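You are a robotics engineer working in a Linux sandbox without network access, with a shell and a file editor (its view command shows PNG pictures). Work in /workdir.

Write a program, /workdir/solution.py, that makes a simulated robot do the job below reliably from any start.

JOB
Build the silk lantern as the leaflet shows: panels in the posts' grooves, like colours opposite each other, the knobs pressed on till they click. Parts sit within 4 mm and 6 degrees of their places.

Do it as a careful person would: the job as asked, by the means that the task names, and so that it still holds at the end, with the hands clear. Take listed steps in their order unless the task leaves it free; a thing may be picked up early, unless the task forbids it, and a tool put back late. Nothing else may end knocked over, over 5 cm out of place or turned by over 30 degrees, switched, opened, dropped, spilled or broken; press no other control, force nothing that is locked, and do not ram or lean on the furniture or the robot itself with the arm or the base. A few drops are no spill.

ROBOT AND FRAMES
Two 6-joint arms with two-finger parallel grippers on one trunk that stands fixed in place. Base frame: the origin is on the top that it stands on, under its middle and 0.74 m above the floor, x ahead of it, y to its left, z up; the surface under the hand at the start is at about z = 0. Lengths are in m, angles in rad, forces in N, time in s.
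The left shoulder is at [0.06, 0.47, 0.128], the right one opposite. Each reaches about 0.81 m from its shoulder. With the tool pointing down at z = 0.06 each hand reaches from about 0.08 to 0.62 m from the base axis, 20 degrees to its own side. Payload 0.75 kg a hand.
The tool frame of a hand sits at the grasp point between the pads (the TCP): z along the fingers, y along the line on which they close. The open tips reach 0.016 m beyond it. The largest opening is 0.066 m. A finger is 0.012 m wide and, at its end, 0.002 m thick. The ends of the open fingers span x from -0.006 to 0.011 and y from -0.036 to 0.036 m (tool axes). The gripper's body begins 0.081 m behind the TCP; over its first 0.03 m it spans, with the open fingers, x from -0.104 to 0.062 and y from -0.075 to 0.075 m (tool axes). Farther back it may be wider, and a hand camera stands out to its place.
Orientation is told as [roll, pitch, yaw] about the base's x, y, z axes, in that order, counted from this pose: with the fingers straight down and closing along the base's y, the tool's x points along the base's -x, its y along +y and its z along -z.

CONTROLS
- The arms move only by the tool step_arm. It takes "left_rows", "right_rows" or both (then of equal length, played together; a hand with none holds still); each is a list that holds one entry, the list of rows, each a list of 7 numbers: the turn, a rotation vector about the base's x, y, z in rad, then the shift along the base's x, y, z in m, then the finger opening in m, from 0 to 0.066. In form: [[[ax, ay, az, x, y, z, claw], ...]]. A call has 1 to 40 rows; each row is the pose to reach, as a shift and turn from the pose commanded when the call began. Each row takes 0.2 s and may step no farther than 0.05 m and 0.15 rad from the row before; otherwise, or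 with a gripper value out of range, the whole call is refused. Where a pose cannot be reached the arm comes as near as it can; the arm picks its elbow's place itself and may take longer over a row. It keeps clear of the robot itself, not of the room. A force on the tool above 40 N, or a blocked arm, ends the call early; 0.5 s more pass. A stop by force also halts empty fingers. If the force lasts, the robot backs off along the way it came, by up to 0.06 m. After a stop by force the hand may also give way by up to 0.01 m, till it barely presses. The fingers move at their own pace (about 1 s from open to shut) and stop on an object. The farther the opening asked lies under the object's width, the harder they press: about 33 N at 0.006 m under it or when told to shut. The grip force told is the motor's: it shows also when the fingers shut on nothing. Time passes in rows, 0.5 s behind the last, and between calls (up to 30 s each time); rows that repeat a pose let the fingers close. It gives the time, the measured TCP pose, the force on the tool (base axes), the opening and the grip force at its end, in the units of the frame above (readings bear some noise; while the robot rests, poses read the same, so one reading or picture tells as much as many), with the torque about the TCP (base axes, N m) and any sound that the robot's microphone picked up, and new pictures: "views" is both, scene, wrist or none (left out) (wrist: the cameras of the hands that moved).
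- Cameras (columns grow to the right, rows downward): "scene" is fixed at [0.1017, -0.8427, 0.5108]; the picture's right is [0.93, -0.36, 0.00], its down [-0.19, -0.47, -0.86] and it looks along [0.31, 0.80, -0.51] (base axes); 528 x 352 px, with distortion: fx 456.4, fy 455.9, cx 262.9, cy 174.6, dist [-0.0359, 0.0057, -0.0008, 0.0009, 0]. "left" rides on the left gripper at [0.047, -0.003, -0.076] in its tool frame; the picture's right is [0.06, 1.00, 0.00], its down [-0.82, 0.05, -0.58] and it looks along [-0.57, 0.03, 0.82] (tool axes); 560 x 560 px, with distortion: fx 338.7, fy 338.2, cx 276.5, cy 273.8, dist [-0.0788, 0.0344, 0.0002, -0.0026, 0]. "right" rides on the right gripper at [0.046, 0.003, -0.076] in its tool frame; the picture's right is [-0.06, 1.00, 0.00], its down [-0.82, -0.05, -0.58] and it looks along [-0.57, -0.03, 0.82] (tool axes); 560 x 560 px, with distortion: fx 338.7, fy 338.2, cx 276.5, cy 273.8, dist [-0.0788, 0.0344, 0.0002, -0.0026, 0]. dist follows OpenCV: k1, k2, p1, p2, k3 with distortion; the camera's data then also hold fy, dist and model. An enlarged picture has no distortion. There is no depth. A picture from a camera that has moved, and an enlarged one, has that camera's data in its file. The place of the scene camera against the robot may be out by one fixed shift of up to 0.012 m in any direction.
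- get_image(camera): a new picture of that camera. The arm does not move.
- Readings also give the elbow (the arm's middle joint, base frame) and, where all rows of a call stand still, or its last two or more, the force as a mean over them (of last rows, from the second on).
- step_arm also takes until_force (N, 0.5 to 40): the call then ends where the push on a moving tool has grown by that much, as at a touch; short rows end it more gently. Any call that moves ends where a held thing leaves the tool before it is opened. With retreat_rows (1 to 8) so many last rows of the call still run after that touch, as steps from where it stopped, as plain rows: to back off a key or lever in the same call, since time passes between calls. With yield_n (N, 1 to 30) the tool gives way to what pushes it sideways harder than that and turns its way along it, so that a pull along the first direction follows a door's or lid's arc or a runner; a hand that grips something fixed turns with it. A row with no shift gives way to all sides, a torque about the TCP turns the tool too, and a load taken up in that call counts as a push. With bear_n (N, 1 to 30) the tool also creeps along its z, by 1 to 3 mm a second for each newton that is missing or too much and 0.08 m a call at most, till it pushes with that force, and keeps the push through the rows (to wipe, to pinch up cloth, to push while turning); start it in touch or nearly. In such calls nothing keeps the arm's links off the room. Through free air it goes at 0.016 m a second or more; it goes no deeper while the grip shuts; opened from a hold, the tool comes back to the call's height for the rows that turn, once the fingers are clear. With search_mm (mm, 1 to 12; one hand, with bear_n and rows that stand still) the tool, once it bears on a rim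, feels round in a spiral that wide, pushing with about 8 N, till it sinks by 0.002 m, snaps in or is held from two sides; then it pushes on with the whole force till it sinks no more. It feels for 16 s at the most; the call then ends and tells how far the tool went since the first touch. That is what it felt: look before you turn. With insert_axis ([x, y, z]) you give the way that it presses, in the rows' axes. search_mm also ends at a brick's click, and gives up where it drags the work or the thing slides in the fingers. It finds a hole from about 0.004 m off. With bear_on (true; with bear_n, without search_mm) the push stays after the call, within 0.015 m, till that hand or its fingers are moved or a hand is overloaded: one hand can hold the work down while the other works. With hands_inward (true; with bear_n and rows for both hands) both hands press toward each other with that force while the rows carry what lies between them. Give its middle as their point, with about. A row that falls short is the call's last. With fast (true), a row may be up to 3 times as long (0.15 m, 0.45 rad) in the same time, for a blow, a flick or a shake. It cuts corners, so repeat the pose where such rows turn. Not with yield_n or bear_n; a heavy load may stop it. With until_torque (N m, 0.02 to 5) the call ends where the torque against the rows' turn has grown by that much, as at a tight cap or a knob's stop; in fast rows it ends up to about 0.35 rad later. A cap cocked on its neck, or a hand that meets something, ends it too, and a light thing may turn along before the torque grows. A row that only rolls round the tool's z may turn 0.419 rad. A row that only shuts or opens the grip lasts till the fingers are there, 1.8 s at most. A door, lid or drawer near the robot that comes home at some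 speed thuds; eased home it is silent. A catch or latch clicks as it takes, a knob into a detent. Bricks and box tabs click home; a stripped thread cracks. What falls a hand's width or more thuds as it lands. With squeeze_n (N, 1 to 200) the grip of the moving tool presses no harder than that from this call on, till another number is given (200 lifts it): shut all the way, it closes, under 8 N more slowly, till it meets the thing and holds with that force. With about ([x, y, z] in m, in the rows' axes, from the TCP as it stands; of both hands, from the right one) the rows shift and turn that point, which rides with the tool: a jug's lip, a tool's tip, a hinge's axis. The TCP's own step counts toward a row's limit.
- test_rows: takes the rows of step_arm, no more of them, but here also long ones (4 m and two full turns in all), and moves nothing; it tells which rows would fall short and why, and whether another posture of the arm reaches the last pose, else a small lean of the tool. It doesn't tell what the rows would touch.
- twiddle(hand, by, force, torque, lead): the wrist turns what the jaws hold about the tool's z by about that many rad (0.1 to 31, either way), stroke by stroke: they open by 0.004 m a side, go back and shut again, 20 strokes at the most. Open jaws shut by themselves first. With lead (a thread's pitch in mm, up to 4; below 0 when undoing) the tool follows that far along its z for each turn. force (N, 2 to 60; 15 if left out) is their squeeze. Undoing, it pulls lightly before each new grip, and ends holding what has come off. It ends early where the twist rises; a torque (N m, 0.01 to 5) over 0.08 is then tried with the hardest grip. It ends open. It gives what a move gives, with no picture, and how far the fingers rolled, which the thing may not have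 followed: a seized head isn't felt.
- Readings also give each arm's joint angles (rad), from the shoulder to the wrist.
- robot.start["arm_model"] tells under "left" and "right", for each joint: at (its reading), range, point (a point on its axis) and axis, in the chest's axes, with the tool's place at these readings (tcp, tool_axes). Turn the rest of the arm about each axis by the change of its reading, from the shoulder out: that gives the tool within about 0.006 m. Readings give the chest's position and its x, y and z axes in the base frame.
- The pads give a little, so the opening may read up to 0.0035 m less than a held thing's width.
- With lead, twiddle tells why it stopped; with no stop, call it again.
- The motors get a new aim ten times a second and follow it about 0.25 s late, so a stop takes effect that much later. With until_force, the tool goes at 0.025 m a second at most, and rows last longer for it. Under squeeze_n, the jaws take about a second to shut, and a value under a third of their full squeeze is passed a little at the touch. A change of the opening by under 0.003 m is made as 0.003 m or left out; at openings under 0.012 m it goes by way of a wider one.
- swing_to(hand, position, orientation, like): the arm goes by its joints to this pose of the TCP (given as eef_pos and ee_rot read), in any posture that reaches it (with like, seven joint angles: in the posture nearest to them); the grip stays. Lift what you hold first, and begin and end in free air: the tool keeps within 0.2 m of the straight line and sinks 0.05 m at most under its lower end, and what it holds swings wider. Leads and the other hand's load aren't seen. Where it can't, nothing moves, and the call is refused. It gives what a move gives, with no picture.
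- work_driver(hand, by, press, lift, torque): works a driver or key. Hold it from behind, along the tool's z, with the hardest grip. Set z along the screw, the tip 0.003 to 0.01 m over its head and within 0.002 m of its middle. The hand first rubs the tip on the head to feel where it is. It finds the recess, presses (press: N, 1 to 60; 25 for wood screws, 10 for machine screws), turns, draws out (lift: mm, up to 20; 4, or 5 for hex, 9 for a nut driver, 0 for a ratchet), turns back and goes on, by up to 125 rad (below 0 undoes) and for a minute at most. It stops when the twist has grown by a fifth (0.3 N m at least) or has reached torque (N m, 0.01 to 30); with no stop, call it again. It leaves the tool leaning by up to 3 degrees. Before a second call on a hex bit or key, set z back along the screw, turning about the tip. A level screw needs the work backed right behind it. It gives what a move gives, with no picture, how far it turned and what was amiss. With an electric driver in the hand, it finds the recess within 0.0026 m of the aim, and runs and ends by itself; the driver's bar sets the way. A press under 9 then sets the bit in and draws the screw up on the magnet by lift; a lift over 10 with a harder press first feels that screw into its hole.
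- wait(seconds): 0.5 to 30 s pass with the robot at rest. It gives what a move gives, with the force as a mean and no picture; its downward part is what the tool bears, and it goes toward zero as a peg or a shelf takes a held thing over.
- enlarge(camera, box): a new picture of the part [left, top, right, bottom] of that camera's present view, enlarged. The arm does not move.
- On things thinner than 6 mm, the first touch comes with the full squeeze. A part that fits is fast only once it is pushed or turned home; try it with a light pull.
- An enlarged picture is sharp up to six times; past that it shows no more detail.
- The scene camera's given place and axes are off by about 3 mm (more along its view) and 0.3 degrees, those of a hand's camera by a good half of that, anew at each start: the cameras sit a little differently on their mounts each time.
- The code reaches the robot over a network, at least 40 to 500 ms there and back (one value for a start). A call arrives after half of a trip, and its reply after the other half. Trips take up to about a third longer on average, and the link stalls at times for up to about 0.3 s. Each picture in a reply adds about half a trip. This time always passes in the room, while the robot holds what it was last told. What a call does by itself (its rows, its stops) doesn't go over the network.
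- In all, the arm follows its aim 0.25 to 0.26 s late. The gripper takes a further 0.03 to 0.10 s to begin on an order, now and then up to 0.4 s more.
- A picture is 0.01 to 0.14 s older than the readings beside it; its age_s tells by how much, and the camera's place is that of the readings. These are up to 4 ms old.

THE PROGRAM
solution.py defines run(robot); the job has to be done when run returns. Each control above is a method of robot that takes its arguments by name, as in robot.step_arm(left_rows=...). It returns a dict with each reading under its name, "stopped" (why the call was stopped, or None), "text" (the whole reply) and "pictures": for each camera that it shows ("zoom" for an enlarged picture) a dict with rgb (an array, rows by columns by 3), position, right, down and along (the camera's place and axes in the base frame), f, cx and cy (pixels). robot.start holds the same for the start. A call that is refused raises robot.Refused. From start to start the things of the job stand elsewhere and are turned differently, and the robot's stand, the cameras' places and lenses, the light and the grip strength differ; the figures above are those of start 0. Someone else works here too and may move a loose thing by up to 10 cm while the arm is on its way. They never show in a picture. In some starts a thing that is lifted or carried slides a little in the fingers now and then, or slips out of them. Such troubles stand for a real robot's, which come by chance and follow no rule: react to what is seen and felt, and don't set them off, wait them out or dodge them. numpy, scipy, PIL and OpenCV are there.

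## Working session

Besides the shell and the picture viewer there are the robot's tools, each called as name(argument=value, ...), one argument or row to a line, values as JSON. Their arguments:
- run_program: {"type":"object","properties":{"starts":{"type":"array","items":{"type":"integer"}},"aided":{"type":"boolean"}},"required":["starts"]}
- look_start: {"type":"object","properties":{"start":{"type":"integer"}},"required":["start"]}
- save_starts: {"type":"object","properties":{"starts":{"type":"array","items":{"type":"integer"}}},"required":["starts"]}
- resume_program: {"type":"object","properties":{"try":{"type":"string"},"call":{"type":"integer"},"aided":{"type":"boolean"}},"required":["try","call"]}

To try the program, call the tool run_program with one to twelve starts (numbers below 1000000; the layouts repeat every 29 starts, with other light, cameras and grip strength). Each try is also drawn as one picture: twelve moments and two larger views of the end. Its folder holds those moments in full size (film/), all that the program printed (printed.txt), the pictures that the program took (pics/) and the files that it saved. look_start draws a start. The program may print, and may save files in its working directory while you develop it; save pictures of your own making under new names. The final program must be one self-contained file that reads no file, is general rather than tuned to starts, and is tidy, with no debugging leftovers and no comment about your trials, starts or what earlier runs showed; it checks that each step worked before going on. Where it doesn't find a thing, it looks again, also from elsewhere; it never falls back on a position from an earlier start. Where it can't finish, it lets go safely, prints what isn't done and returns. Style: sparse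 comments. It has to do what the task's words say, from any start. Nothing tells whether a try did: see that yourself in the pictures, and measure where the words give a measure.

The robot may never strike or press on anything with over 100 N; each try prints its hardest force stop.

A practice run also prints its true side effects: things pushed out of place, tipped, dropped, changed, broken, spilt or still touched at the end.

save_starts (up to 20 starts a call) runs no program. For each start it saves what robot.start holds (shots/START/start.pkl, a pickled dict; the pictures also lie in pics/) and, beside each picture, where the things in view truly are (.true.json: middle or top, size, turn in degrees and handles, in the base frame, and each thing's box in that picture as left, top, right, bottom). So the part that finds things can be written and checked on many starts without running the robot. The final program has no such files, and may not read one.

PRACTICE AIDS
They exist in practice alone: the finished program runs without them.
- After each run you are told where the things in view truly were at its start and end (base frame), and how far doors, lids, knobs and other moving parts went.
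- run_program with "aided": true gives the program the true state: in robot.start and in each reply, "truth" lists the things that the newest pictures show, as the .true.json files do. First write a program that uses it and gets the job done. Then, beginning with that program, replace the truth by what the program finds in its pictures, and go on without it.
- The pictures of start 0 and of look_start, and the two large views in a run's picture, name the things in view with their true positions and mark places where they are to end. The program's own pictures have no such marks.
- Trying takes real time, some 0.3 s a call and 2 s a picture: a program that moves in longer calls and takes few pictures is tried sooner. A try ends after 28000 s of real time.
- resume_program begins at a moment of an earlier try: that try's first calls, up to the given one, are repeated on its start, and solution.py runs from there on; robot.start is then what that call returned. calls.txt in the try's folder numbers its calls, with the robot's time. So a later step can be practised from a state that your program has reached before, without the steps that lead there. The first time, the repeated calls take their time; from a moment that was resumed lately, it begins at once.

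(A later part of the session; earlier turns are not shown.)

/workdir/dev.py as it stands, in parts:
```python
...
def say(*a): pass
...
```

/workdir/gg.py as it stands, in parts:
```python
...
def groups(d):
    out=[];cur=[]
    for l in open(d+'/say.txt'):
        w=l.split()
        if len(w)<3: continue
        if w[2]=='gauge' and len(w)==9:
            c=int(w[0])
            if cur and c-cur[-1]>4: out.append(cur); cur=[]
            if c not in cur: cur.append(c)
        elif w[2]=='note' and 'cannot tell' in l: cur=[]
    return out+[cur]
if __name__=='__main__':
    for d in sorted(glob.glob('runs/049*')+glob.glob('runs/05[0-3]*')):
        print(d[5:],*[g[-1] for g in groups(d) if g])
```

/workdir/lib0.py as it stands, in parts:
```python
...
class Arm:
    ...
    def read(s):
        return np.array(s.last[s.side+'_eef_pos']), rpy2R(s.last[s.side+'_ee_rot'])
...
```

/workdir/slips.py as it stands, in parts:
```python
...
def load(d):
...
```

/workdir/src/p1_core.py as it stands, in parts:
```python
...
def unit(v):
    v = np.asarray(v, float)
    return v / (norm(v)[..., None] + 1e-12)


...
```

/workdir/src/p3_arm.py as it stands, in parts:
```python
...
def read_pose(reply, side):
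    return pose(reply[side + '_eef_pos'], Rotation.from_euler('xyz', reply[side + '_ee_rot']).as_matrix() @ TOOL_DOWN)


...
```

```bash
cd /workdir; cat src/p4_scene.py
```

```text
# ---------------------------------------------------------------- what is where

HALF = np.arange(0, 180, 4) * DEG
ON_TABLE = spread((0.01, 0.01, 3), (4, 4, 0.05))
NUDGED = spread((0.01, 0.01, 0.3), (0.5, 0.5, 0.01))
IN_STAND = {'post': spread((0.3, 0.3, 1), (0.6, 0.6, 0.2)), 'panel': spread((1.8, 0.2, 0.3), (0.7, 2.5, 0.2))}
IN_HOLDER = [pose(c * 0.03 / PITCH + Z * STAND_FLOOR) for c in CORNERS]
COUNTS = {'base': 1, 'candle': 1, 'holder': 1, 'panel': 4, 'frame': 1, 'knob': 4}

TURNED = np.arange(-44, 45, 4) * DEG
LYING = {'candle': pose((-0.024, 0, 0.019), rot_y(90 * DEG)), 'knob': pose((-0.012, 0, 0.0082), rot_y(81.6 * DEG)),
         'post': pose((-0.068, 0, 0.01), rot_y(90 * DEG)), 'panel': pose((0, 0.057, 0.0025), rot_x(90 * DEG))}


def leaflet_shape():
    s = Shape()
    s.solid([(x, y, z) for y in (-215, 215) for x, z in ((-3, 0), (125, 270), (200, 270), (200, 0))], PAPER)
    return s.done()


def leaflet_pattern():
    """Bare table before its foot and beside it, paper behind."""
    x, y = np.meshgrid(*[np.arange(-100, 101) * CELL / MM] * 2)
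    before = (x > -25) & (x < -3) & (np.abs(y) < 205)
    behind = (x > 2) & (x < 16) & (np.abs(y) < 205)
    beside = (x > 2) & (x < 16) & (np.abs(np.abs(y) - 232) < 12)
    kernel = (behind / behind.sum() - 0.8 * before / before.sum() - 0.2 * beside / beside.sum()).astype(np.float32)
    return [(WAX, 0.0, kernel), (TABLE, 0.0, -kernel)]


def groove_turn(world, views, T):
    """The quarter turn that lays the grooves of a post at T where its faces show dark middles, and whether that is sure."""
    votes, counts = np.zeros(4), np.full(4, 15)
    for view, k in itertools.product(views, range(4)):
        F = inv(view.pose()) @ T @ pose(R=rot_z(k * np.pi / 2))
        eye = inv(F)[:3, 3] - X * 0.01
        if eye[0] < max(0.02, 0.4 * abs(eye[1])):
            continue
        points = apply(F, np.array([(10, y, z) for z in range(30, 135, 5) for y in (-6.6, 0, 6.6)]) * MM)
        pixels = view.pixels(points)
        depth = cast(world.bodies(), view.pose(), points / points[:, 2:], 0.3 * MM)[0]
        good = ((depth > points[:, 2] - 2 * MM) & view.inside(pixels)).reshape(-1, 3).all(1)
        light = pick_up(view.tones, pixels[None])[0, :, 0].reshape(-1, 3)[good]
        votes[k] += (np.clip(np.minimum(light[:, 0], light[:, 2]) - light[:, 1], -0.1, 0.4) - 0.1).sum()
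        counts[k] += good.sum()
    fits = np.array([np.roll([1, 1, -1, -1], k) @ (votes / counts) for k in range(4)])
    return pose(R=rot_z(fits.argmax() * np.pi / 2)), np.diff(np.sort(fits))[-1] > 0.15


def unrest(shape, T, others):
    """How far a thing at T is from resting on the table and the others: sunk in, or short of support on some side."""
    mine, theirs = apply(T, shape.cloud), np.concatenate([apply(S, other.cloud) for other, S in others])
    gap = np.min([mine[:, 2]] + [other.distance(apply(inv(S), mine)) for other, S in others], axis=0)
    gap = np.r_[gap, shape.distance(apply(inv(T), theirs))]
    beyond = (np.r_[mine, theirs] - apply(T, shape.middle)) @ ring(1, 0, 16).T > -4 * MM
    return max(-gap.min(), np.where(beyond, gap[:, None], FAR).min(0).max())


class Scene:
    """Finds the parts and keeps track of them."""

    def __init__(self, robot):
        self.robot, self.world = robot, World()
        self.right, self.left = Arm(robot, self.world, 'right'), Arm(robot, self.world, 'left')
        self.shapes = {'base': base_shape(), 'candle': candle_shape(), 'post': post_shape(), 'frame': frame_shape(),
                       'knob': knob_shape(), **{colour: panel_shape(colour) for colour in (PINK, TEAL, SILK)}}
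        self.shapes['plain post'] = post_shape(())
        self.shapes['holder'] = compound([(self.shapes['plain post'], T) for T in IN_HOLDER])
        self.parts, self.views, self.base = [], [], None
        self.leaflet = Node(self.world, 'leaflet', None, pose())
        for name, low, high in (('unseen', (100, -650, 0), (800, 800, 172)), ('back', (560, -650, 0), (900, 800, 265)),
                                ('other work', (150, 290, 0), (800, 800, 60)), ('other stand', (450, 270, 0), (800, 800, 170)),
                                ('other leaflet', (560, 250, 0), (800, 800, 270)), ('pole', (-150, -45, 0), (42, 45, 600))):
            self.world.keep_out[name] = plain_shape(low, high, BLACK), pose()
        for arm in (self.right, self.left):
            self.world.keep_out[arm.side] = foot_shape(), pose(arm.chain.shoulder)

    def all(self, name):
        return [part for part in self.parts if part.name == name]

    def add(self, name, T, sigma=ON_TABLE, kind=None, parent=None):
        self.parts.append(Node(self.world, name, parent, T, sigma, self.shapes[kind or name]))
        return self.parts[-1]

    def refit(self, views, parts):
        """Fits parts to earlier views, one after the other."""
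        found = []
        for view in views:
            tool, now = view.camera.parent, view.camera.parent.q
            self.world.joints_moved(tool, view.q)
            found += fit(self.world, [view], parts).values()
            self.world.joints_moved(tool, now)
        return np.array(found)

    def take_in(self, view):
        """Uses one more view of the survey; the base is the first thing to be looked for."""
        self.views.append(view)
        if self.base is None:
            score, T = Plan([view]).search(pattern([(self.shapes['base'], pose())], [0.027]), TURNED, 1)[0]
            if score < 0.75:
                return
            self.base = self.add('base', T, spread((0.01, 0.01, 4), (25, 25, 0.05)))
            self.refit(self.views[::-1], [self.base])
        else:
            fit(self.world, [view], self.parts)

    def find_parts(self, panels):
        """Looks through the views so far for what is still missing."""
        plan = Plan(self.views)
        score, T = plan.search(leaflet_pattern(), np.arange(-24, 25, 3) * DEG, 1)[0]
        if score > 0.5:
            self.leaflet.T, self.leaflet.shape = T, leaflet_shape()
            self.world.keep_out.pop('back', None)
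            plan.bar(self.leaflet.shape, T)
        for name, least, heights, yaws in (('frame', 0.6, [0.009], TURNED), ('candle', 0.42, [0.025, 0.046, 0.056], [0]),
                                           ('knob', 0.5, [0.018], [0]), ('holder', 0.42, [0.09, 0.135, 0.156], TURNED)):
            for score, T in plan.search(pattern([(self.shapes[name], pose())], heights), yaws, 6, 0.02):
                if score > least and len(self.all(name)) < COUNTS[name] and self.vacant(T, 0.02):
                    self.add(name, T)
        if panels and not self.all('panel'):
            self.find_panels(plan)
        self.parts.sort(key=lambda part: -part.shape.radius)
        self.refit(self.views, self.parts)

    def vacant(self, T, room):
        return all(norm((part.pose() - T)[:2, 3]) > room for part in self.parts)

    def find_panels(self, plan):
        parts = [(self.shapes[SILK], pose(Z * STAND_FLOOR))]
        cuts = pattern(parts, [0.07, 0.1, 0.118], WOOD) + pattern(parts, [0.1], SILK)
        first = plan.search(cuts, HALF, 1)[0][1]
        row = [(score, T) for score, T in plan.search(cuts, yaw_of(first) + np.arange(-2, 3, 2) * DEG, 12, 0.028)
               if score > 0.25 and abs((inv(first) @ T)[0, 3]) < 0.015 and norm((T - first)[:2, 3]) < 0.16][:4]
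        offsets = np.sort([(inv(first) @ T)[:3, 3] for _, T in row], axis=0)
        if len(row) < 4 or np.abs(np.diff(offsets[:, 1]) - 0.046).max() > 0.014:
            return
        T = first @ pose((np.median(offsets[:, 0]), offsets[:, 1].mean(), 0))
        rack = Node(self.world, 'rack', None, T, ON_TABLE, plain_shape((-58, -90, 0), (58, 90, 28), PINE))
        panels = [self.add('panel', pose((0, y, STAND_FLOOR)), IN_STAND['panel'], SILK, rack)
                  for y in offsets[:, 1] - offsets[:, 1].mean()]
        saved, results = self.world.snapshot(), []
        for swing in (0, -5, 5, -10, 10):
            self.world.restore(saved)
            rack.T = T @ pose(R=rot_z(swing * DEG))
            shares, marks = self.refit(self.views[::-1], panels).T
            results.append((shares @ marks / (marks.sum() + 1), self.world.snapshot()))
            if results[-1][0] > 0.7:
                break
        say('rack', [result[0] for result in results])
        self.world.restore(max(results, key=lambda result: result[0])[1])
        pinkness = np.array([self.pinkness(panel) for panel in panels])
        say('pinkness', pinkness)
        for panel, value in zip(panels, pinkness):
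            panel.shape = self.shapes[PINK if value > np.median(pinkness) else TEAL]
        if np.diff(np.sort(pinkness))[1] < 0.25:
            self.parts = [part for part in self.parts if part not in panels]
            for node in (rack, *panels):
                node.shape = None

    def pinkness(self, panel):
        sums = {}
        for colour in (PINK, TEAL):
            panel.shape = self.shapes[colour]
            sums[colour] = np.array([colour_match(self.world, view, panel) for view in self.views])
        return np.average(sums[PINK][:, 0] - sums[TEAL][:, 0], weights=sums[PINK][:, 1] + 1)

    def track(self, views, parts, doubts, about=None, good=1.55, by_colour=True):
        """Fits parts, with ever wider doubt about the first, until they fit well.

        Gives how well (up to 2), or None if they are out of sight.
        """
        world, results = self.world, []
        saved = world.snapshot()
        for sigma in doubts:
            world.restore(saved)
            world.doubt(parts[0], sigma, about)
            shares, marks = self.refit(views, parts).T
            colours, areas = np.array([colour_match(world, view, parts[0]) for view in views]).T
            seen = marks.sum() > 5 and areas.sum() > 60
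            score = shares @ marks / (marks.sum() + 0.1)
            score += colours @ areas / (areas.sum() + 1) if by_colour else score
            results.append((seen * score - 0.04 * len(results), seen, world.snapshot()))
            say('   track', parts[0].name, shares, marks.astype(int), colours, areas.astype(int))
            if results[-1][0] > good or not results[0][1]:
                break
        score, seen, state = max(results, key=lambda result: result[0])
        world.restore(state if score > 1.0 else saved)
        return score if seen else None

    def peek(self, arm, target, distance, way=-Z, within=45 * DEG, ignore=(), floor=0.07):
        """Takes the camera to where it sees the target, and gives its view; None if there is no such place."""
        if not arm.held:
            arm.claw = WIDE
        q = arm.viewpoint(np.array(target), distance, way, within, floor, ignore)
        if q is None:
            return None
        arm.travel(q)
        return arm.look()

    def park(self, arm):
        q = arm.chain.solve(pose(arm.chain.shoulder + (0.24, 0, 0.17), TOOL_DOWN))
        if norm(q - arm.q) > 0.05:
            arm.travel(q)

    def survey(self):
        right, left = self.right, self.left
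        for arm in (left, right):
            arm.resume()
            arm.rise(max(0.005, 0.26 - arm.pose()[2, 3]))
        self.park(left)
        for jitter in (0, 0.05, 0.08):
            for arm, targets in ((right, ((0.3, -0.22), (0.2, -0.2), (0.24, -0.45), (0.42, -0.48), (0.58, -0.44), (0.5, -0.22),
                                          (0.42, -0.02), (0.22, 0.0))), (left, ((0.27, -0.02), (0.33, -0.12), (0.3, 0.12), (0.45, 0.08)))):
                for number, target in enumerate(targets):
                    view = self.peek(arm, np.r_[target + RNG.normal(size=2) * jitter, 0.03], 0.4)
                    if view:
                        if number < 2 and not jitter:
                            fit(self.world, [view], arm.fingers)
                        self.take_in(view)
                self.park(arm)
                self.find_parts(panels=arm is left)
            missing = [name for name, count in COUNTS.items() if len(self.all(name)) < count]
            if not missing:
                break
        else:
            raise Trouble('not found: ' + ', '.join(missing))
        del self.world.keep_out['unseen']
        holder = self.all('holder')[0]
        turns = self.find_grooves(holder, IN_HOLDER, self.views)
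        self.parts.remove(holder)
        holder.shape = plain_shape((-50, -50, 0), (50, 50, 28), PINE)
        for T, turn in zip(IN_HOLDER, turns):
            self.add('post', T @ turn, IN_STAND['post'], parent=holder)

    def find_grooves(self, body, posts, earlier=()):
        """Looks from near at the posts that stand at these poses in a body. Gives the quarter turn of each."""
        right, middle, views = self.right, body.pose()[:3, 3], []
        ways = [body.pose()[:3, :3] @ unit(c) for c in CORNERS]
        for way in sorted(ways, key=lambda way: way @ (right.chain.shoulder - middle)):
            view = self.peek(right, middle + Z * 0.1, 0.24, unit(way * 0.6 - Z), 20 * DEG, [body])
            if view:
                self.track([view], [body], [ON_TABLE * 0.5, ON_TABLE * 2])
                views.append(view)
            turns, sure = zip(*(groove_turn(self.world, [*views, *earlier], body.pose() @ T) for T in posts))
            if all(sure) and len(views) > 1:
                break
        return turns

    # ------------------------------------------------------------ lost things

    def circle(self, thing, middle, radius, count, distance, floor):
        """Views of points round a middle, each looking inward."""
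        views = []
        for angle in RNG.uniform(0, 7) + np.arange(count) * 2 * np.pi / count:
            outward = rot_z(angle)[:, 0]
            target = np.clip(middle + radius * outward, (0.1, -0.52, 0.01), (0.56, 0.2, 0.17))
            arm, other = (self.left, self.right) if target[1] > 0 and not self.left.held else (self.right, self.left)
            self.park(other)
            view = self.peek(arm, target, distance, -Z - 0.5 * outward, 50 * DEG, [part for part in self.parts if part.within(thing)], floor)
            if view:
                fit(self.world, [view], [part for part in self.parts if not part.within(thing.parent or thing)
                                         and part.shape.radius > 0.04 and not isinstance(part.parent, ToolNode)])
                views.append(view)
        return views

    def seek(self, thing, homes):
        """Looks in ever wider circles for a thing that has fallen or was moved. homes are (parent, pose) to try first."""
        near, views = apply(thing.pose(), thing.shape.middle) * (1, 1, 0) + Z * 0.03, []
        for radius, count in ((0.05, 3), (0.14, 4), (0.25, 6), (0.36, 8)):
            views += self.circle(thing, near, radius, count, 0.32, 0.15)
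            if not views:
                continue
            for closer in range(4):
                sure = self.recognise(thing, homes, views)
                if closer and sure > 1.4 - 0.15 * closer:
                    self.park(self.left)
                    return
                if sure < 0.4 or closer == 3:
                    break
                views += self.circle(thing, apply(thing.pose(), thing.shape.middle), 0, 2, 0.17 + thing.shape.radius, 0.07)
            score = None if thing is self.base else self.track(views[-count:], [self.base], [NUDGED * 5])
            if score is not None and score < 1.05:
                self.seek(self.base, [])
        raise Defeat('cannot find the ' + thing.name)

    def evidence(self, node, views):
        bodies = [body for body in self.world.bodies() if body.shape.stuff[0] != BLACK]
        shape = compound([(body.shape, inv(node.pose()) @ body.pose()) for body in bodies
                          if body.within(node) and body.shape.stuff[0] != PINE])
        return Evidence(views, [body for body in bodies if not (body.within(node) or body.within(self.left.tool))], shape)

    def choose(self, node, trials, evidence, views, freely=0):
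        """Puts a node at the best of the trials (parent, pose, doubt, favour). Gives how sure that is; over 1 will do.

        The best so far is then tried again freely, so many times.
        """
        world, saved = self.world, self.world.snapshot()
        others = world.things(but=[part for part in world.bodies() if part.within(node)])
        best = -9, 0, saved, None
        for trial in trials + [None] * freely:
            parent, T, sigma, favour = trial or (None, best[3], spread(9, 0.15 * node.shape.radius / MM), 0)
            if T is None:
                break
            world.restore(saved)
            world.place(node, parent, T, np.zeros(6))
            if evidence.scores(node.pose()[None])[0] < 0.08:
                continue
            middle = apply(node.pose(), node.shape.middle)
            clearest = sorted(views, key=lambda view: -evidence.worth(view, middle))[:4]
            edges = self.track(clearest, [part for part in self.parts if part.within(node)], [sigma], node.level(), by_colour=False) or 0
            colours = evidence.scores(node.pose()[None])[0]
            if not parent and norm(middle[:2] - self.base.pose()[:2, 3]) > 0.025:
                favour -= 20 * np.clip(unrest(node.shape, node.pose(), others) - 4 * MM, 0, 0.012)
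            say('   guess', node.name, favour, edges, colours, apply(node.pose(), node.shape.middle) * 1000, node.pose()[:3, 2])
            if colours + 0.5 * edges + favour > best[0]:
                best = colours + 0.5 * edges + favour, min(colours / 0.3, edges / 1.1), world.snapshot(), node.pose()
        world.restore(best[2])
        return best[1]

    def recognise(self, thing, homes, views):
        """Puts a lost thing, and the stand that it is in, where they fit the views best. Gives how sure that is."""
        stand, sure = thing if thing is self.base else thing.parent, 0
        if stand:
            evidence = self.evidence(stand, views)
            trials = [(None, T, ON_TABLE * 1.5, 0) for T in evidence.search(stand.T[:3, :3], 40 * DEG)]
            sure = self.choose(stand, [(None, stand.T, NUDGED, 0.15), *trials], evidence, views)
        if thing is not stand:
            if thing.name == 'post':
                thing.shape = self.shapes['plain post']
            evidence = self.evidence(thing, views)
            rests, small = evidence.search(np.eye(3)), thing.name == 'knob'
            if thing.name in LYING:
                lying = LYING[thing.name]
                rests += [T @ inv(lying) @ pose(R=rot_z(angle * DEG)) @ lying for T in evidence.search(lying[:3, :3])
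                          for angle in range(0, 360, 45 if small else 90)]
            trials = [(parent, T, spread((tilt, tilt, 1), (tilt, tilt, tilt)), 0.1 + 0.1 * bool(parent) - 0.02 * tilt)
                      for parent, T in homes for tilt in (0.7, 3)]
            trials += [(None, T, spread((3, 3, 20), (3, 3, 0.7)) if small else spread((0.01, 0.01, 6), (4, 4, 0.05)), 0.1) for T in rests]
            trials += [(None, T, spread(6, 4), 0) for T in [thing.pose(), *evidence.search()]]
            sure = self.choose(thing, trials, evidence, views, 4)
            if thing.name == 'post' and thing.parent:
                thing.shape = self.shapes['post']
            if thing.name in ('panel', 'frame') and thing.pose()[2, 2] < 0:
                self.world.place(thing, None, thing.pose() @ pose(2 * thing.shape.middle, rot_y(np.pi)), spread(1, 1))
        say('note', 'found', thing.name, sure, apply(thing.pose(), thing.shape.middle) * 1000, tilt_of(thing.pose()) / DEG)
        return sure
```

```bash
cd /workdir; cat > /tmp/kn.py <<'E'
exec(open('dev.py').read())
rows=[]
for d in sorted(glob.glob('runs/049*')+glob.glob('runs/05[0-4]*')):
    L=load(d); cur=None
    for l in open(d+'/say.txt'):
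        w=l.replace('[',' ').replace(']',' ').split()
        if len(w)<4: continue
        if w[2]=='plan': cur=dict(d=d[-3:],n=0,c=int(w[0]),st=[],press=0) if w[3]=='knob' else None; rows+= [cur] if cur else []
        if cur is None: continue
        if w[2]=='sight' and not cur['n']: cur['s']=(float(w[4]),float(w[6]),float(w[8]))
        if w[2]=='settled':
            cur['n']+=1
            if cur['n']==1:
                T=read_pose(L[int(w[0])][2],'right'); ray=T[:3,:3]@unit([-0.046+0.0025,0,0.076+0.009]); cur['a']=np.degrees(np.arccos(-ray[2]))*np.sign((ray*(1,1,0))@(-T[:3,0]))
        if w[2]=='stage': cur['st'].append((float(w[5]),float(w[6]),float(w[7])))
        if w[2]=='press': cur['press']+=1
rows=[r for r in rows if 'a' in r]
rows.sort(key=lambda r:r['a'])
for lo,hi in ((-90,0),(0,8),(8,16),(16,24),(24,31),(31,40),(40,90)):
    R=[r for r in rows if lo<=r['a']<hi]
    if R: print(lo,hi,len(R),'multi',[(r['d'],r['c'],r['n']) for r in R if r['n']>1],'turn',np.round(np.mean([r['s'] for r in R],0),1),np.round(np.std([r['s'] for r in R],0),1),'side',np.round(np.mean([r['st'][0] for r in R if r['st']],0),1),np.round(np.std([r['st'][0] for r in R if r['st']],0),1),'press',np.round(np.mean([r['press'] for r in R]),1))
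print([(r['d'],round(r['a'])) for r in rows if r['d'] in('147','149')])
E
OMP_NUM_THREADS=1 PYTHONPATH=. python /tmp/kn.py; sed -n 215,440p src/p2_vision.py
```

```text
            known.append(middle)
        self.tones = self.tones - np.float32(known[-1] if known else np.median(self.tones, (0, 1)))
        return self

    def shows(self, stuff, pixels):
        """How much these pixels look like a material."""
        if stuff not in self.maps:
            self.maps[stuff] = np.uint8(255 * likeness(cv2.GaussianBlur(self.tones, (0, 0), 0.8), stuff))
        return pick_up(self.maps[stuff], pixels) / np.float32(255)

    def distort(self, xy):
        x, y, k = xy[..., 0], xy[..., 1], self.k
        r2 = x * x + y * y
        g = 1 + k[0] * r2 + k[1] * r2 * r2
        return np.stack([x * g + 2 * k[2] * x * y + k[3] * (r2 + 2 * x * x),
                         y * g + k[2] * (r2 + 2 * y * y) + 2 * k[3] * x * y], -1)

    def pixels(self, points):
        """From points in the camera's axes."""
        return self.distort(np.clip(points[..., :2] / np.maximum(points[..., 2:], 1e-3), -3, 3)) * self.f + self.c

    def rays(self, pixels):
        xy = seen = (np.asarray(pixels, float) - self.c) / self.f
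        for _ in range(5):
            xy = xy + seen - self.distort(xy)
        return np.concatenate([xy, np.ones_like(xy[..., :1])], -1)

    def inside(self, pixels, margin=4):
        return ((pixels >= margin) & (pixels <= self.size - 1 - margin)).all(-1)

    def slope(self, blur):
        if blur not in self.slopes:
            tones = cv2.GaussianBlur(self.tones, (0, 0), blur)
            self.slopes[blur] = [cv2.Sobel(tones, cv2.CV_32F, *d, scale=blur * 2.5 / 8) for d in ((1, 0), (0, 1))]
        return self.slopes[blur]


def pick_up(image, pixels):
    pixels = pixels.astype(np.float32)
    return cv2.remap(image, pixels[..., 0], pixels[..., 1], cv2.INTER_LINEAR, borderMode=cv2.BORDER_REPLICATE)


def cast(bodies, camera_pose, rays, shrink=0.0):
    """Depth, body number and material that each ray meets first; the table's number is -1."""
    down = -(rays @ camera_pose[2, :3])
    depth = np.where(down > 1e-3, (camera_pose[2, 3] + 2 * MM) / np.maximum(down, 1e-3), 9.0)
    who, stuff = np.full(len(rays), -1), np.full(len(rays), TABLE)
    along = unit(rays)
    for number, body in enumerate(bodies):
        T, shape = inv(body.pose()) @ camera_pose, body.shape
        middle = (shape.middle - T[:3, 3]) @ T[:3, :3]
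        near = np.flatnonzero(middle @ middle - np.maximum(along @ middle, 0) ** 2 < shape.radius ** 2)
        if not len(near):
            continue
        out = shape.planes[..., :3] @ T[:3, 3] + shape.planes[..., 3] + shrink
        rate = (rays[near] @ T[:3, :3].T @ shape.planes[..., :3].reshape(-1, 3).T).reshape(-1, *out.shape) + 1e-12
        t = -out / rate
        enter, leave = np.where(rate < 0, t, -9).max(2), np.where(rate > 0, t, 9).min(2)
        enter = np.where((enter < leave) & (enter > 0.02), enter, 9)
        hit = enter.min(1) < depth[near]
        depth[near[hit]], who[near[hit]] = enter.min(1)[hit], number
        stuff[near[hit]] = shape.stuff[enter.argmin(1)[hit]]
    return depth, who, stuff


def segments(shape, T):
    """The shape's edges and outlines for a pose T in the camera, with a group number for each."""
    rows, groups = [shape.edges], [np.arange(len(shape.edges))]
    for points, slack in shape.rounds:
        seen = apply(T, points)
        if seen[:, 2].min() > 0.01:
            hull = points[cv2.convexHull((seen[:, :2] / seen[:, 2:]).astype(np.float32), returnPoints=False)[:, 0]]
            rows.append(np.c_[hull, np.roll(hull, -1, 0), np.tile([0, 0, 0, slack, 0, 1], (len(hull), 1))])
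            run = (np.roll(hull, -1, 0) - hull) @ T[:2, :3].T
            groups.append(sum(map(len, groups)) + ((np.arctan2(run[:, 1], run[:, 0]) + np.pi) // 1.6).astype(int))
    return np.concatenate(rows), np.concatenate(groups)


class Marks:
    """Points on the edges of one body that a view should show."""

    def __init__(self, world, view, body, gap=5.0, clear=3.0):
        self.view, self.body = view, body
        camera = view.camera.pose()
        T = inv(camera) @ body.pose()
        rows, groups = segments(body.shape, T)
        a, b = apply(T, rows[:, :3]), apply(T, rows[:, 3:6])
        length = np.minimum(norm(view.pixels(a) - view.pixels(b)), 2000) / gap
        ends = np.cumsum(length)
        at = np.arange(0.5, ends[-1] if len(ends) else 0)
        e = np.searchsorted(ends, at)
        t = 1 - (ends[e] - at) / length[e]
        za, zb = np.maximum(a[e, 2], 0.01), np.maximum(b[e, 2], 0.01)
        t = t * za / (t * za + (1 - t) * zb)
        rows, groups = rows[e], groups[e]
        points = rows[:, :3] + t[:, None] * (rows[:, 3:6] - rows[:, :3])
        seen = apply(T, points)
        pixels = view.pixels(seen)
        keep = view.inside(pixels, 5) & (seen[:, 2] > 0.02)
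        rows, groups, points, seen, pixels = (v[keep] for v in (rows, groups, points, seen, pixels))
        along = unit(view.pixels(seen + 0.1 * MM * unit(rows[:, 3:6] - rows[:, :3]) @ T[:3, :3].T) - pixels)
        normal = along[:, ::-1] * (-1, 1)

        bodies = world.bodies()
        me = bodies.index(body)
        depth = seen[:, 2]
        free = cast(bodies, camera, seen / depth[:, None], 0.25 * MM)[0] > depth - 1.2 * MM
        sides = np.concatenate([pixels - clear * normal, pixels + clear * normal])
        far, who, stuff = (v.reshape(2, -1) for v in cast(bodies, camera, view.rays(sides)))
        free &= ~((who != me) & (far < depth - 3 * MM)).any(0) & (who == me).any(0)
        free &= (rows[:, 10] == 0) | ((who == me).all(0) & (stuff[0] != stuff[1]))
        expect = LOOKS[stuff[1]] - LOOKS[stuff[0]]
        darker = ((view.pixels(seen + 0.1 * MM * rows[:, 6:9] @ T[:3, :3].T) - pixels) * normal).sum(1)
        hinted = (stuff[0] == stuff[1]) & rows[:, 6:9].any(1)
        expect[hinted] = np.outer(-np.sign(darker[hinted]), X)
        self.points, self.normal, self.groups = points[free], normal[free], groups[free]
        self.expect, self.slack = unit(expect[free]), (rows[:, 9] * view.f[0] / depth)[free]
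        self.doubt = np.where(hinted[free], 0, np.where(self.expect.any(1), 0.2, 1))
        self.share = np.bincount(self.groups)[self.groups] * rows[free, 11] if free.any() else np.zeros(0)

    def __len__(self):
        return len(self.points)

    def project(self):
        """Pixels, and how they move with a twist of the body in the camera's axes."""
        p = apply(inv(self.view.camera.pose()) @ self.body.pose(), self.points)
        x, y, w = p[:, 0] / p[:, 2], p[:, 1] / p[:, 2], 1 / p[:, 2]
        J = np.array([[-x * y, 1 + x * x, -y, w, 0 * w, -x * w], [-1 - y * y, x * y, x, 0 * w, w, -y * w]])
        return self.view.pixels(p), J.transpose(2, 0, 1) * self.view.f[0]

    def strength(self, step, chosen=slice(None)):
        """step holds the change of tone across each mark, marks first."""
        return np.maximum((step * self.expect[chosen, None]).sum(-1), self.doubt[chosen, None] * norm(step))

    def measure(self, reach):
        """Finds the edges that cross each mark's normal within reach (px)."""
        self.origin = self.project()[0]
        steps = np.arange(-reach - 2, reach + 3)
        line = self.origin[:, None] + steps[:, None] * self.normal[:, None]
        along = self.normal[:, None, ::-1] * (1, -1)
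        image = self.view.rgb + np.float32(10)
        colours = sum(pick_up(image, line + o * along) for o in (-2, -0.7, 0.7, 2)) / 4
        level = cv2.GaussianBlur(colours, (9, 1), 2)
        g = self.strength(((colours[:, 2:] - colours[:, :-2]) / level[:, 1:-1]) @ TONE.T)
        before, peak, after = g[:, :-2], g[:, 1:-1], g[:, 2:]
        top = (peak >= before) & (peak > after) & self.view.inside(line[:, 2:-2], 2)
        self.offsets = steps[2:-2] + np.where(top, 0.5 * (before - after) / np.minimum(before - 2 * peak + after, -1e-6), 0)
        self.weights = top * peak ** 3 / (peak ** 3 + 0.11 ** 3) * (0.6 + 0.4 * np.tanh(2 * peak))

    def match(self, width):
        """Each mark's miss and its weight, at this tolerance (px)."""
        pixels, J = self.project()
        miss = self.offsets - ((pixels - self.origin) * self.normal).sum(1)[:, None]
        w = self.weights * np.exp(-0.5 * miss ** 2 / (width ** 2 + self.slack ** 2)[:, None])
        total = w.sum(1)
        self.quality = w.max(1)
        return (w * miss).sum(1) / (total + 1e-9), total / (total + 0.15), np.einsum('ni,nij->nj', self.normal, J)

    def information(self, width):
        miss, weight, J = self.match(width)
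        weight = weight / (0.4 ** 2 + 0.5 * self.share * (0.15 ** 2 + self.slack ** 2))
        return J.T @ (J * weight[:, None]), J.T @ (weight * miss)

    def search(self, cover, rounds=5, count=900):
        """The twist, drawn from the covariance cover, that lays the marks best on the picture's edges."""
        chosen = RNG.choice(len(self), 130, p=self.share ** -0.5 / np.sum(self.share ** -0.5))
        pixels, J = (v[chosen] for v in self.project())
        values, vectors = np.linalg.eigh(cover)
        root = vectors * np.sqrt(np.maximum(values, 0))
        J = J @ root
        scale, axes = np.linalg.eigh(np.einsum('nij,nik->jk', J, J) / len(J))
        scale = np.sqrt(np.maximum(scale, 1e-6))
        normal = self.normal[chosen, None]
        z = RNG.normal(size=(3 * count, 6)) * np.where(scale > 1.5, 1.3, 0)
        z[0] = 0
        for blur in np.array([5.0, 3.0, 3.0, 1.6, 1.6])[-rounds:]:
            at = pixels[:, None] + (J @ axes @ z.T).transpose(0, 2, 1)
            gx, gy = (pick_up(s, at) for s in self.view.slope(blur))
            across, lengthwise = gx * normal[..., :1] + gy * normal[..., 1:], gx * normal[..., 1:] - gy * normal[..., :1]
            g = np.maximum(self.strength(across, chosen) - 0.7 * norm(lengthwise), 0)
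            score = (g / (g + 0.25)).mean(0) - 0.004 * (z ** 2).sum(1)
            best = z[np.argsort(-score)[:count // 20]]
            z = np.repeat(best, 20, 0)
            z[1:] += RNG.normal(size=(len(z) - 1, 6)) * np.minimum(0.5 * blur / scale, 0.6)
        return root @ axes @ best[0]


def fit(world, views, bodies):
    """Fits the bodies to the views. Gives, for each, the share of its marks that lie on edges and their number."""
    size = len(world.P)
    moved, eye = np.zeros(size), np.eye(size)

    def settle(marks, widths, P, moved):
        for width in widths:
            H, g = np.zeros((size, size)), np.zeros(size)
            for m in marks:
                A = world.relative(m.body, m.view.camera)
                h, pull = m.information(width)
                H += A.T @ h @ A
                g += A.T @ pull
            d = np.linalg.solve(eye + P @ H, P @ g - moved)
            world.nudge(d)
            moved = moved + d
        P = np.linalg.solve(eye + P @ H, P)
        return (P + P.T) / 2, moved

    P = world.P
    for view, body in itertools.product(views, bodies):
        m = Marks(world, view, body)
        if len(m) < 8:
            continue
        A = world.relative(body, view.camera)
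        cover, J = A @ P @ A.T, m.project()[1]
        doubt = np.sqrt(np.einsum('nij,jk,nik->', J, cover, J) / len(m))
        d = np.zeros(size)
        if doubt > 2.5:
            d = P @ A.T @ np.linalg.solve(cover + 1e-14 * np.eye(6), m.search(cover, 5 if doubt > 8 else 4))
            world.nudge(d)
            m = Marks(world, view, body)
        if len(m):
            m.measure(8)
            P, d = settle([m], (2.2, 1.6, 1.2, 1.0), P, d)
        moved += d
    for view in views:
        view.slopes.clear()
    marks = [m for m in (Marks(world, view, body) for view in views for body in bodies) if len(m)]Traceback (most recent call last):
  File "/tmp/kn.py", line 1, in <module>
    exec(open('dev.py').read())
    ~~~~^^^^^^^^^^^^^^^^^^^^^^^
  File "<string>", line 2, in <module>
  File "/workdir/src/p1_core.py", line 9, in <module>
    import cv2
ModuleNotFoundError: No module named 'cv2'
```

```bash
cd /workdir; cp /tmp/kn.py kn.py; OMP_NUM_THREADS=1 python kn.py
```

```text
-90 0 1 multi [] turn [ 0.2 -1.   1.4] [0. 0. 0.] side [ 6.  -0.2 -0.3] [0. 0. 0.] press 16.0
0 8 5 multi [('119', 608, 2)] turn [-0.5  0.2 -0.9] [0.3 0.5 0.9] side [ 5.6  0.5 -0.4] [1.  0.5 0.9] press 10.8
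8 16 8 multi [('149', 797, 3), ('147', 575, 5)] turn [-3.2  1.  -1.8] [4.2 1.2 1. ] side [4.9 0.7 0.2] [3.5 1.9 0.3] press 3.4
16 24 12 multi [('136', 644, 2)] turn [ 0.7  0.1 -1.8] [3.3 0.6 0.9] side [ 6.  -0.3 -0.3] [1.  0.5 0.6] press 6.9
24 31 31 multi [] turn [ 4.3 -0.8 -1.5] [0.8 0.7 0.7] side [7.  0.1 0.1] [0.5 0.6 0.6] press 6.4
31 40 70 multi [] turn [ 4.6 -0.9 -0.9] [1.1 0.8 0.9] side [6.8 0.2 0.1] [0.6 0.6 0.5] press 7.4
40 90 4 multi [] turn [ 2.1  0.  -1.3] [2.3 0.6 0.6] side [ 7.3  0.9 -0.4] [0.3 0.2 0.2] press 9.0
[('149', 14), ('149', 14), ('147', 15), ('149', 29), ('149', 30), ('147', 32), ('147', 32)]
```

```bash
cd /workdir; cat sv.py; cat rr.py | head -60; sed -n 500,660p src/p2_vision.py
```

```text
# sv.py run call... : pickles the Builder of that run's own code after each of these calls
import sys,os
RUN=sys.argv[1]; calls=sorted(map(int,sys.argv[2:]))
exec(open('rp.py').read().replace("exec(open('dev.py').read())","exec(open('dev.py').read()); _src=open('runs/'+sys.argv[1]+'/solution.py').read(); exec(_src.split('import pickle as _pk')[0]); _st={}; exec(_src[_src.index('SCEN='):] if 'SCEN=' in _src else _src[_src.index('SEED='):] if 'SEED=' in _src else '')"))
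say=lambda *a:None
_g=Replay.__getattr__; _B=[]; _bi=Builder.__init__
def bi(s,r): _B.append(s); _bi(s,r)
Builder.__init__=bi
def ga(s,n):
    f=_g(s,n)
    def g(**kw):
        if s.i in calls:
            b=_B[0]
            for o in (b,b.left,b.right): o.robot=None; o.tb=None
            for v in b.views+[getattr(a,'view',b.views[0]) for a in (b.left,b.right)]: v.maps={}
            pickle.dump(b,open('states/%s_%d.pkl'%(RUN,s.i),'wb'))
            for o in (b,b.left,b.right): o.robot=s
        return f(**kw)
    return g
Replay.__getattr__=ga
play('runs/'+RUN,max(calls))
import glob,pickle,os,cv2
def last(n=1): return sorted(glob.glob('/workdir/runs/*'))[-n]
def load(d):
    f=open(d+'/log.pkl','rb'); L=[]
    while True:
        try: L.append(pickle.load(f))
        except Exception: break
    return L[0] if isinstance(L[0],list) else L
def dec(p): return dict(p,rgb=cv2.imdecode(p['rgb'],1)) if p['rgb'].ndim<3 else p
def pics(log): return [(i,k,p,r) for i,(n,kw,r) in enumerate(log) for k,p in r.get('pictures',{}).items()]
        scores[:, s < top + 2 * MM] = 0
    near = np.array([most(score, 5) for score in scores])
    best = (near.mean(0) + trust * np.exp(-(s / 0.6 / MM) ** 4)).argmax()
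    return way, s[(scores * (np.abs(s - s[best]) < 0.3 * MM)).argmax(1)].mean(), near[:, best].min()


def colour_match(world, view, body):
    """The share of the body's expected pixels that have its colours, and how many pixels those are."""
    T = view.pose()
    seen = apply(inv(T) @ body.pose(), body.shape.cloud)
    if seen[:, 2].max() < 0.02:
        return 0.0, 0
    pixels = view.pixels(seen[seen[:, 2] > 0.01])
    low, high = np.clip([pixels.min(0), pixels.max(0)], 0, view.size - 1)
    pixels, bodies = RNG.uniform(low, high, (1200, 2)), world.bodies()
    _, who, stuff = cast(bodies, T, view.rays(pixels), 0.25 * MM)
    mine = who == bodies.index(body)
    total = sum(view.shows(s, pixels[None, mine & (stuff == s)]).sum() for s in set(stuff[mine]))
    return total / max(mine.sum(), 1), int(mine.mean() * np.prod(high - low))


# ---------------------------------------------------------------- finding things on the table

CELL = 2.5 * MM


def pattern(parts, heights, only=None):
    """Level cuts through (shape, pose) parts: where the chief material is (+) and just is not (-)."""
    reach = int((max(norm(apply(T, shape.cloud)[:, :2]).max() for shape, T in parts) + 0.022) / CELL)
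    grid = np.stack(np.meshgrid(*[np.arange(-reach, reach + 1) * CELL] * 2), -1)
    cuts = []
    for z in heights:
        points = np.concatenate([grid, np.full((*grid.shape[:2], 1), z)], -1)
        gap = np.concatenate([(apply(inv(T), points) @ shape.planes[..., :3].transpose(0, 2, 1)[:, None]
                               + shape.planes[:, None, None, :, 3]).max(-1) for shape, T in parts])
        stuffs = np.concatenate([shape.stuff for shape, _ in parts])
        gap = {s: gap[stuffs == s].min(0) for s in set(stuffs) if only in (None, s)}
        areas = {s: g < (-1.5 * MM if g.min() < -4 * MM else 1.3 * MM) for s, g in gap.items()}
        stuff, inner = max(areas.items(), key=lambda item: item[1].sum())
        away = cv2.distanceTransform((~inner).astype(np.uint8), cv2.DIST_L2, 5) * CELL
        outer = (away > 7 * MM) & (away < 18 * MM)
        cuts.append((stuff, z, (inner / inner.sum() - outer / outer.sum()).astype(np.float32)))
    return cuts


class Plan:
    """The views laid over each other on level planes."""

    def __init__(self, views, low=(0.0, -0.66), high=(0.76, 0.32)):
        self.views, self.cuts = views, {}
        self.grid = np.stack(np.meshgrid(*(np.arange(a, b, CELL) for a, b in zip(low, high))), -1).astype(np.float32)
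        self.barred = self.grid[..., 1] > 0.25

    def level(self, z):
        return np.concatenate([self.grid, np.full_like(self.grid[..., :1], z)], -1)

    def bar(self, shape, T):
        self.barred |= shape.distance(apply(inv(T), self.level(5 * MM))) < 0

    def cut(self, stuff, z):
        if (stuff, z) not in self.cuts:
            total, count = 0, 0
            for view in self.views:
                seen = apply(inv(view.pose()), self.level(z))
                pixels = view.pixels(seen)
                weight = view.inside(pixels, 2) * (seen[..., 2] > 0.05) * pick_up(view.open, pixels)
                total, count = total + weight * view.shows(stuff, pixels), count + weight
            self.cuts[stuff, z] = (total / np.maximum(count + 0.3 * (len(self.views) > 1), 1)).astype(np.float32)
        return self.cuts[stuff, z]

    def search(self, cuts, yaws=(0.0,), count=6, apart=0.025):
        """The best places for a pattern, as (score, pose)."""
        scores = np.zeros((len(yaws), *self.grid.shape[:2]), np.float32)
        for stuff, z, kernel in cuts:
            for score, yaw in zip(scores, yaws):
                turn = cv2.getRotationMatrix2D((len(kernel) // 2,) * 2, -yaw / DEG, 1)
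                score += cv2.filter2D(self.cut(stuff, z), -1, cv2.warpAffine(kernel, turn, kernel.shape),
                                      borderType=cv2.BORDER_CONSTANT) / len(cuts)
        best, found = np.where(self.barred, -9, scores.max(0)), []
        for _ in range(count):
            i, j = np.unravel_index(best.argmax(), best.shape)
            found.append((float(best[i, j]), pose(np.r_[self.grid[i, j], 0], rot_z(yaws[scores[:, i, j].argmax()]))))
            best[norm(self.grid - self.grid[i, j]) < apart] = -9
        return found


# ---------------------------------------------------------------- finding things that are lost

class Evidence:
    """What some views show that the known bodies do not explain. It tells where a lost shape may lie."""

    def __init__(self, views, known, shape):
        self.shape, self.views, self.seeds = shape, [], []
        self.points, self.layer, stuffs = shape.samples()
        for view in views:
            T, rays = view.pose(), view.rays(view.grid)
            depth, who, stuff = (v.reshape(view.who.shape) for v in cast(known, T, rays.reshape(-1, 3), -1.5 * MM))
            x, y, z = np.moveaxis(apply(T, rays * depth[..., None]), -1, 0)
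            valid = (view.open[2::4, 2::4] > 0.99) & (x > 0) & (x < 0.78) & (y > -0.555) & (y < 0.27) & (z < 0.2) & (stuff != PAPER)
            usual = sum((stuff == s) * view.shows(s, view.grid) for s in np.unique(stuff))
            telling = np.stack([valid & (cv2.dilate(np.uint8(stuff == s), np.ones((3, 3))) == 0) for s in stuffs], -1)
            gain = np.stack([view.shows(s, view.grid) for s in stuffs], -1)
            gain = np.float32(telling * ((gain + (gain * telling).max(-1, keepdims=True)) / 2 - usual[..., None]))
            gains = [cv2.GaussianBlur(gain, (0, 0), blur).reshape(gain.shape) for blur in (1.6, 0.5)]
            self.views.append((view, inv(T), [np.pad(v, ((1, 1), (1, 1), (0, 0))) for v in (*gains, telling, depth[..., None])]))
            hits = np.argwhere((gain > 0.3) & (rays @ T[2, :3] < -0.1)[..., None])
            for i, j, layer in hits[RNG.integers(len(hits), size=3000)] if len(hits) else ():
                ray = T[:3, :3] @ rays[i, j]
                self.seeds.append((*(T[:3, 3] + ray * (0.19 * RNG.random() ** 2 - T[2, 3]) / ray[2]), layer))

    def tally(self, points, layer, sharp):
        """For each point: how much the views speak for its material there, and how many of them could."""
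        total = count = 0
        for view, T, (*gains, telling, depth) in self.views:
            seen = apply(T, points)
            j, i = np.moveaxis(np.clip(view.pixels(seen) / 4 + 1, 0, len(depth) - 1).astype(int), -1, 0)
            shown = (seen[..., 2] > 0.02) & (seen[..., 2] < depth[i, j, 0] + 5 * MM)
            total, count = total + shown * gains[sharp][i, j, layer], count + shown * telling[i, j, layer] * 1.0
        return total, count

    def scores(self, poses, sharp=1):
        total, count = self.tally(self.points @ poses[:, :3, :3].transpose(0, 2, 1) + poses[:, None, :3, 3], self.layer, sharp)
        return total.mean(1) / (count.mean(1) + 0.7)

    def worth(self, view, point):
        """How well a view shows a point."""
        seen = apply(inv(view.pose()), point)
        pixel = view.pixels(seen)
        return view.inside(pixel, 20) * pick_up(view.open, pixel[None, None])[0, 0] * (seen[2] > 0.05) / norm(seen)

    def search(self, rest=None, swing=np.pi):
        """The likeliest poses: anyhow, or on the table in the orientation rest, turned by up to swing."""
        seeds, n, rests = np.array(self.seeds).reshape(-1, 4), 6000, rest is not None
        if not len(seeds):
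            return []
        total, shown = self.tally(seeds[:, :3], seeds[:, 3].astype(int), 0)
        seeds = seeds[np.argsort(-total / (shown + 1))[RNG.integers(len(seeds) // 8 + 1, size=n)]]
        mates = self.points[(RNG.random((n, len(self.layer))) + (self.layer == seeds[:, 3:])).argmax(1)]
        poses, corners = np.tile(np.eye(4), (n, 1, 1)), self.shape.cloud[ConvexHull(self.shape.cloud).vertices]
        turns = Rotation.from_rotvec(np.outer(RNG.uniform(-swing, swing, n), Z)).as_matrix()
        poses[:, :3, :3] = turns @ rest if rests else Rotation.from_quat(RNG.normal(size=(n, 4))).as_matrix()
        poses[:, :3, 3] = seeds[:, :3] - (poses[:, :3, :3] @ mates[..., None])[..., 0]

        def judge(poses, sharp):
            lowest = (poses[:, 2, :3] @ corners.T).min(1) + poses[:, 2, 3]
            poses[:, 2, 3] -= lowest if rests else np.minimum(lowest, 0)
            return self.scores(poses, sharp) - (0 if rests else 0.5 * np.maximum(lowest - BASE_TOP, 0))

        poses = poses[np.argsort(-judge(poses, 0))[:48]]
        for step in np.geomspace(0.014, 0.001, 12):
            moves = RNG.normal(size=(len(poses), 30, 6)) * step * RNG.random((len(poses), 30, 1)) * (np.arange(30) > 0)[:, None]
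            turns = moves[..., :3].reshape(-1, 3) * (Z if rests else 1) * min(1.5 / self.shape.radius, 50)
            tried = np.repeat(poses, 30, 0)
            middles = tried[:, :3, :3] @ self.shape.middle + tried[:, :3, 3] + moves[..., 3:].reshape(-1, 3)
            tried[:, :3, :3] = Rotation.from_rotvec(turns).as_matrix() @ tried[:, :3, :3]
            tried[:, :3, 3] = middles - tried[:, :3, :3] @ self.shape.middle
            scores = judge(tried, int(step < 0.005)).reshape(-1, 30)
            order = np.argsort(-scores.max(1))[:max(12, len(poses) - 4)]
            poses = tried[order * 30 + scores.argmax(1)[order]]
        found = []
        for T in poses:
```

```bash
cd /workdir; export OMP_NUM_THREADS=1; (timeout 570 python sv.py 054_start149 769 798 799 801 808 872 > /tmp/a.out 2>&1 &) ; timeout 570 python sv.py 054_start147 575 586 595 608 643 650 2>&1 | tail -2; sleep 100; cat /tmp/a.out; ls states | grep 054; sed -n 660,670p src/p2_vision.py; sed -n 150,214p src/p2_vision.py
```

```text
Setback: cannot stand the knob up
end of log 651
054_start147_575.pkl
054_start147_586.pkl
054_start147_595.pkl
054_start147_608.pkl
054_start147_643.pkl
054_start147_650.pkl
054_start149_769.pkl
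054_start149_798.pkl
054_start149_799.pkl
054_start149_801.pkl
054_start149_808.pkl
        for T in poses:
            if all(norm(apply(T, self.points)[:, None] - apply(other, self.points)).min(1).mean() > 0.15 * self.shape.radius for other in found):
                found.append(T)
        return found[:2 if rests else 5]

# Lightness, redness and yellowness of log colours, against the table top.
TONE = np.array([[1 / 3, 1 / 3, 1 / 3], [2.5, -2.5, 0], [0, 1.5, -1.5]])
LOOKS = np.array([[0, 0, 0], [-0.65, 0.2, -0.1], [-0.5, 0.3, 1.0], [0.15, -0.2, -0.17], [-0.2, 0.5, 0.7],
                  [-0.35, 0.76, -0.48], [-0.55, -1.25, -0.28], [-1.2, -0.28, -0.3], [0, 0, 0], [-0.4, 0, -0.4], [0, 0, 0]])


def above(value, limit, soft):
    return np.clip((value - limit) / (2 * soft) + 0.5, 0, 1)


def likeness(tones, stuff):
    light, red, yellow = np.moveaxis(tones, -1, 0)
    rosy = red - yellow
    if stuff in (TABLE, PINE):
        return above(0.13, np.abs(rosy), 0.04) * above(yellow, -0.1, 0.04) * above(0.3, yellow, 0.1)
    if stuff == WOOD:
        return above(rosy, 0.12, 0.05) * above(0.75, rosy, 0.1) * above(-0.03, light, 0.05)
    if stuff in (BRASS, FLAME):
        return above(yellow, 0.35, 0.15) * above(0.1, rosy, 0.1) * above(red, -0.5, 0.1)
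    if stuff in (WAX, PAPER):
        return above(-0.09, yellow, 0.04) * above(light, -0.3, 0.15) * above(0.16, np.abs(rosy), 0.05)
    if stuff == SILK:
        return np.maximum(likeness(tones, PINK), likeness(tones, TEAL))
    if stuff == PINK:
        return above(rosy, 0.75, 0.15) * above(-0.1, yellow, 0.1)
    if stuff == TEAL:
        return above(-0.6, red, 0.15) * above(0.1, yellow, 0.1)
    return above(-0.5, light, 0.15) * above(0.14, rosy, 0.05) * above(-0.12, yellow, 0.05)


class View:
    def __init__(self, picture, camera):
        self.camera, self.rgb = camera, np.ascontiguousarray(picture['rgb'])
        self.f = np.array([picture['f'], picture.get('fy', picture['f'])], float)
        self.c = np.array([picture['cx'], picture['cy']], float)
        self.k = np.array(picture.get('dist', np.zeros(5)), float)
        self.size = np.array(self.rgb.shape[1::-1])
        self.grid = np.stack(np.meshgrid(*(np.arange(2, n, 4) for n in self.size)), -1)
        self.slopes, self.maps = {}, {}
        self.q = camera.parent.q
        self.tones = np.log(self.rgb + np.float32(10)) @ TONE.T.astype(np.float32)

    def pose(self):
        return self.camera.parent.pose_at(self.q) @ self.camera.T

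    def hide(self, hidden):
        """Leaves out of searches the pixels where these bodies show."""
        numbers = [number for number, body in enumerate(self.bodies) if body in hidden]
        self.open = cv2.resize(np.float32(~np.isin(self.who, numbers)), tuple(self.size))

    def balance(self, world):
        """Notes which body should show where, and takes the table's colour as zero."""
        rays, self.bodies, T = self.rays(self.grid.reshape(-1, 2)), world.bodies(), self.pose()
        depth, who, _ = cast(self.bodies, T, rays, -1.5 * MM)
        self.who = who.reshape(self.grid.shape[:2])
        self.hide([b for b in self.bodies if b.shape.stuff[0] == BLACK or b.within(self.camera.parent)])
        x, y, _ = apply(T, rays * depth[:, None]).T
        tones = self.tones[2::4, 2::4].reshape(-1, 3)[(who < 0) & (x > 0.1) & (x < 0.52) & (np.abs(y + 0.17) < 0.38)]
        known = self.camera.table
        if len(known) >= 3:
            tones = tones[norm(tones[:, 1:] - np.median(known, 0)[1:]) < 0.15]
        if len(tones) > 400:
            middle = np.median(tones, 0)
            middle = np.median(tones[np.argsort(norm(tones - middle))[:len(tones) * 2 // 3]], 0)
```

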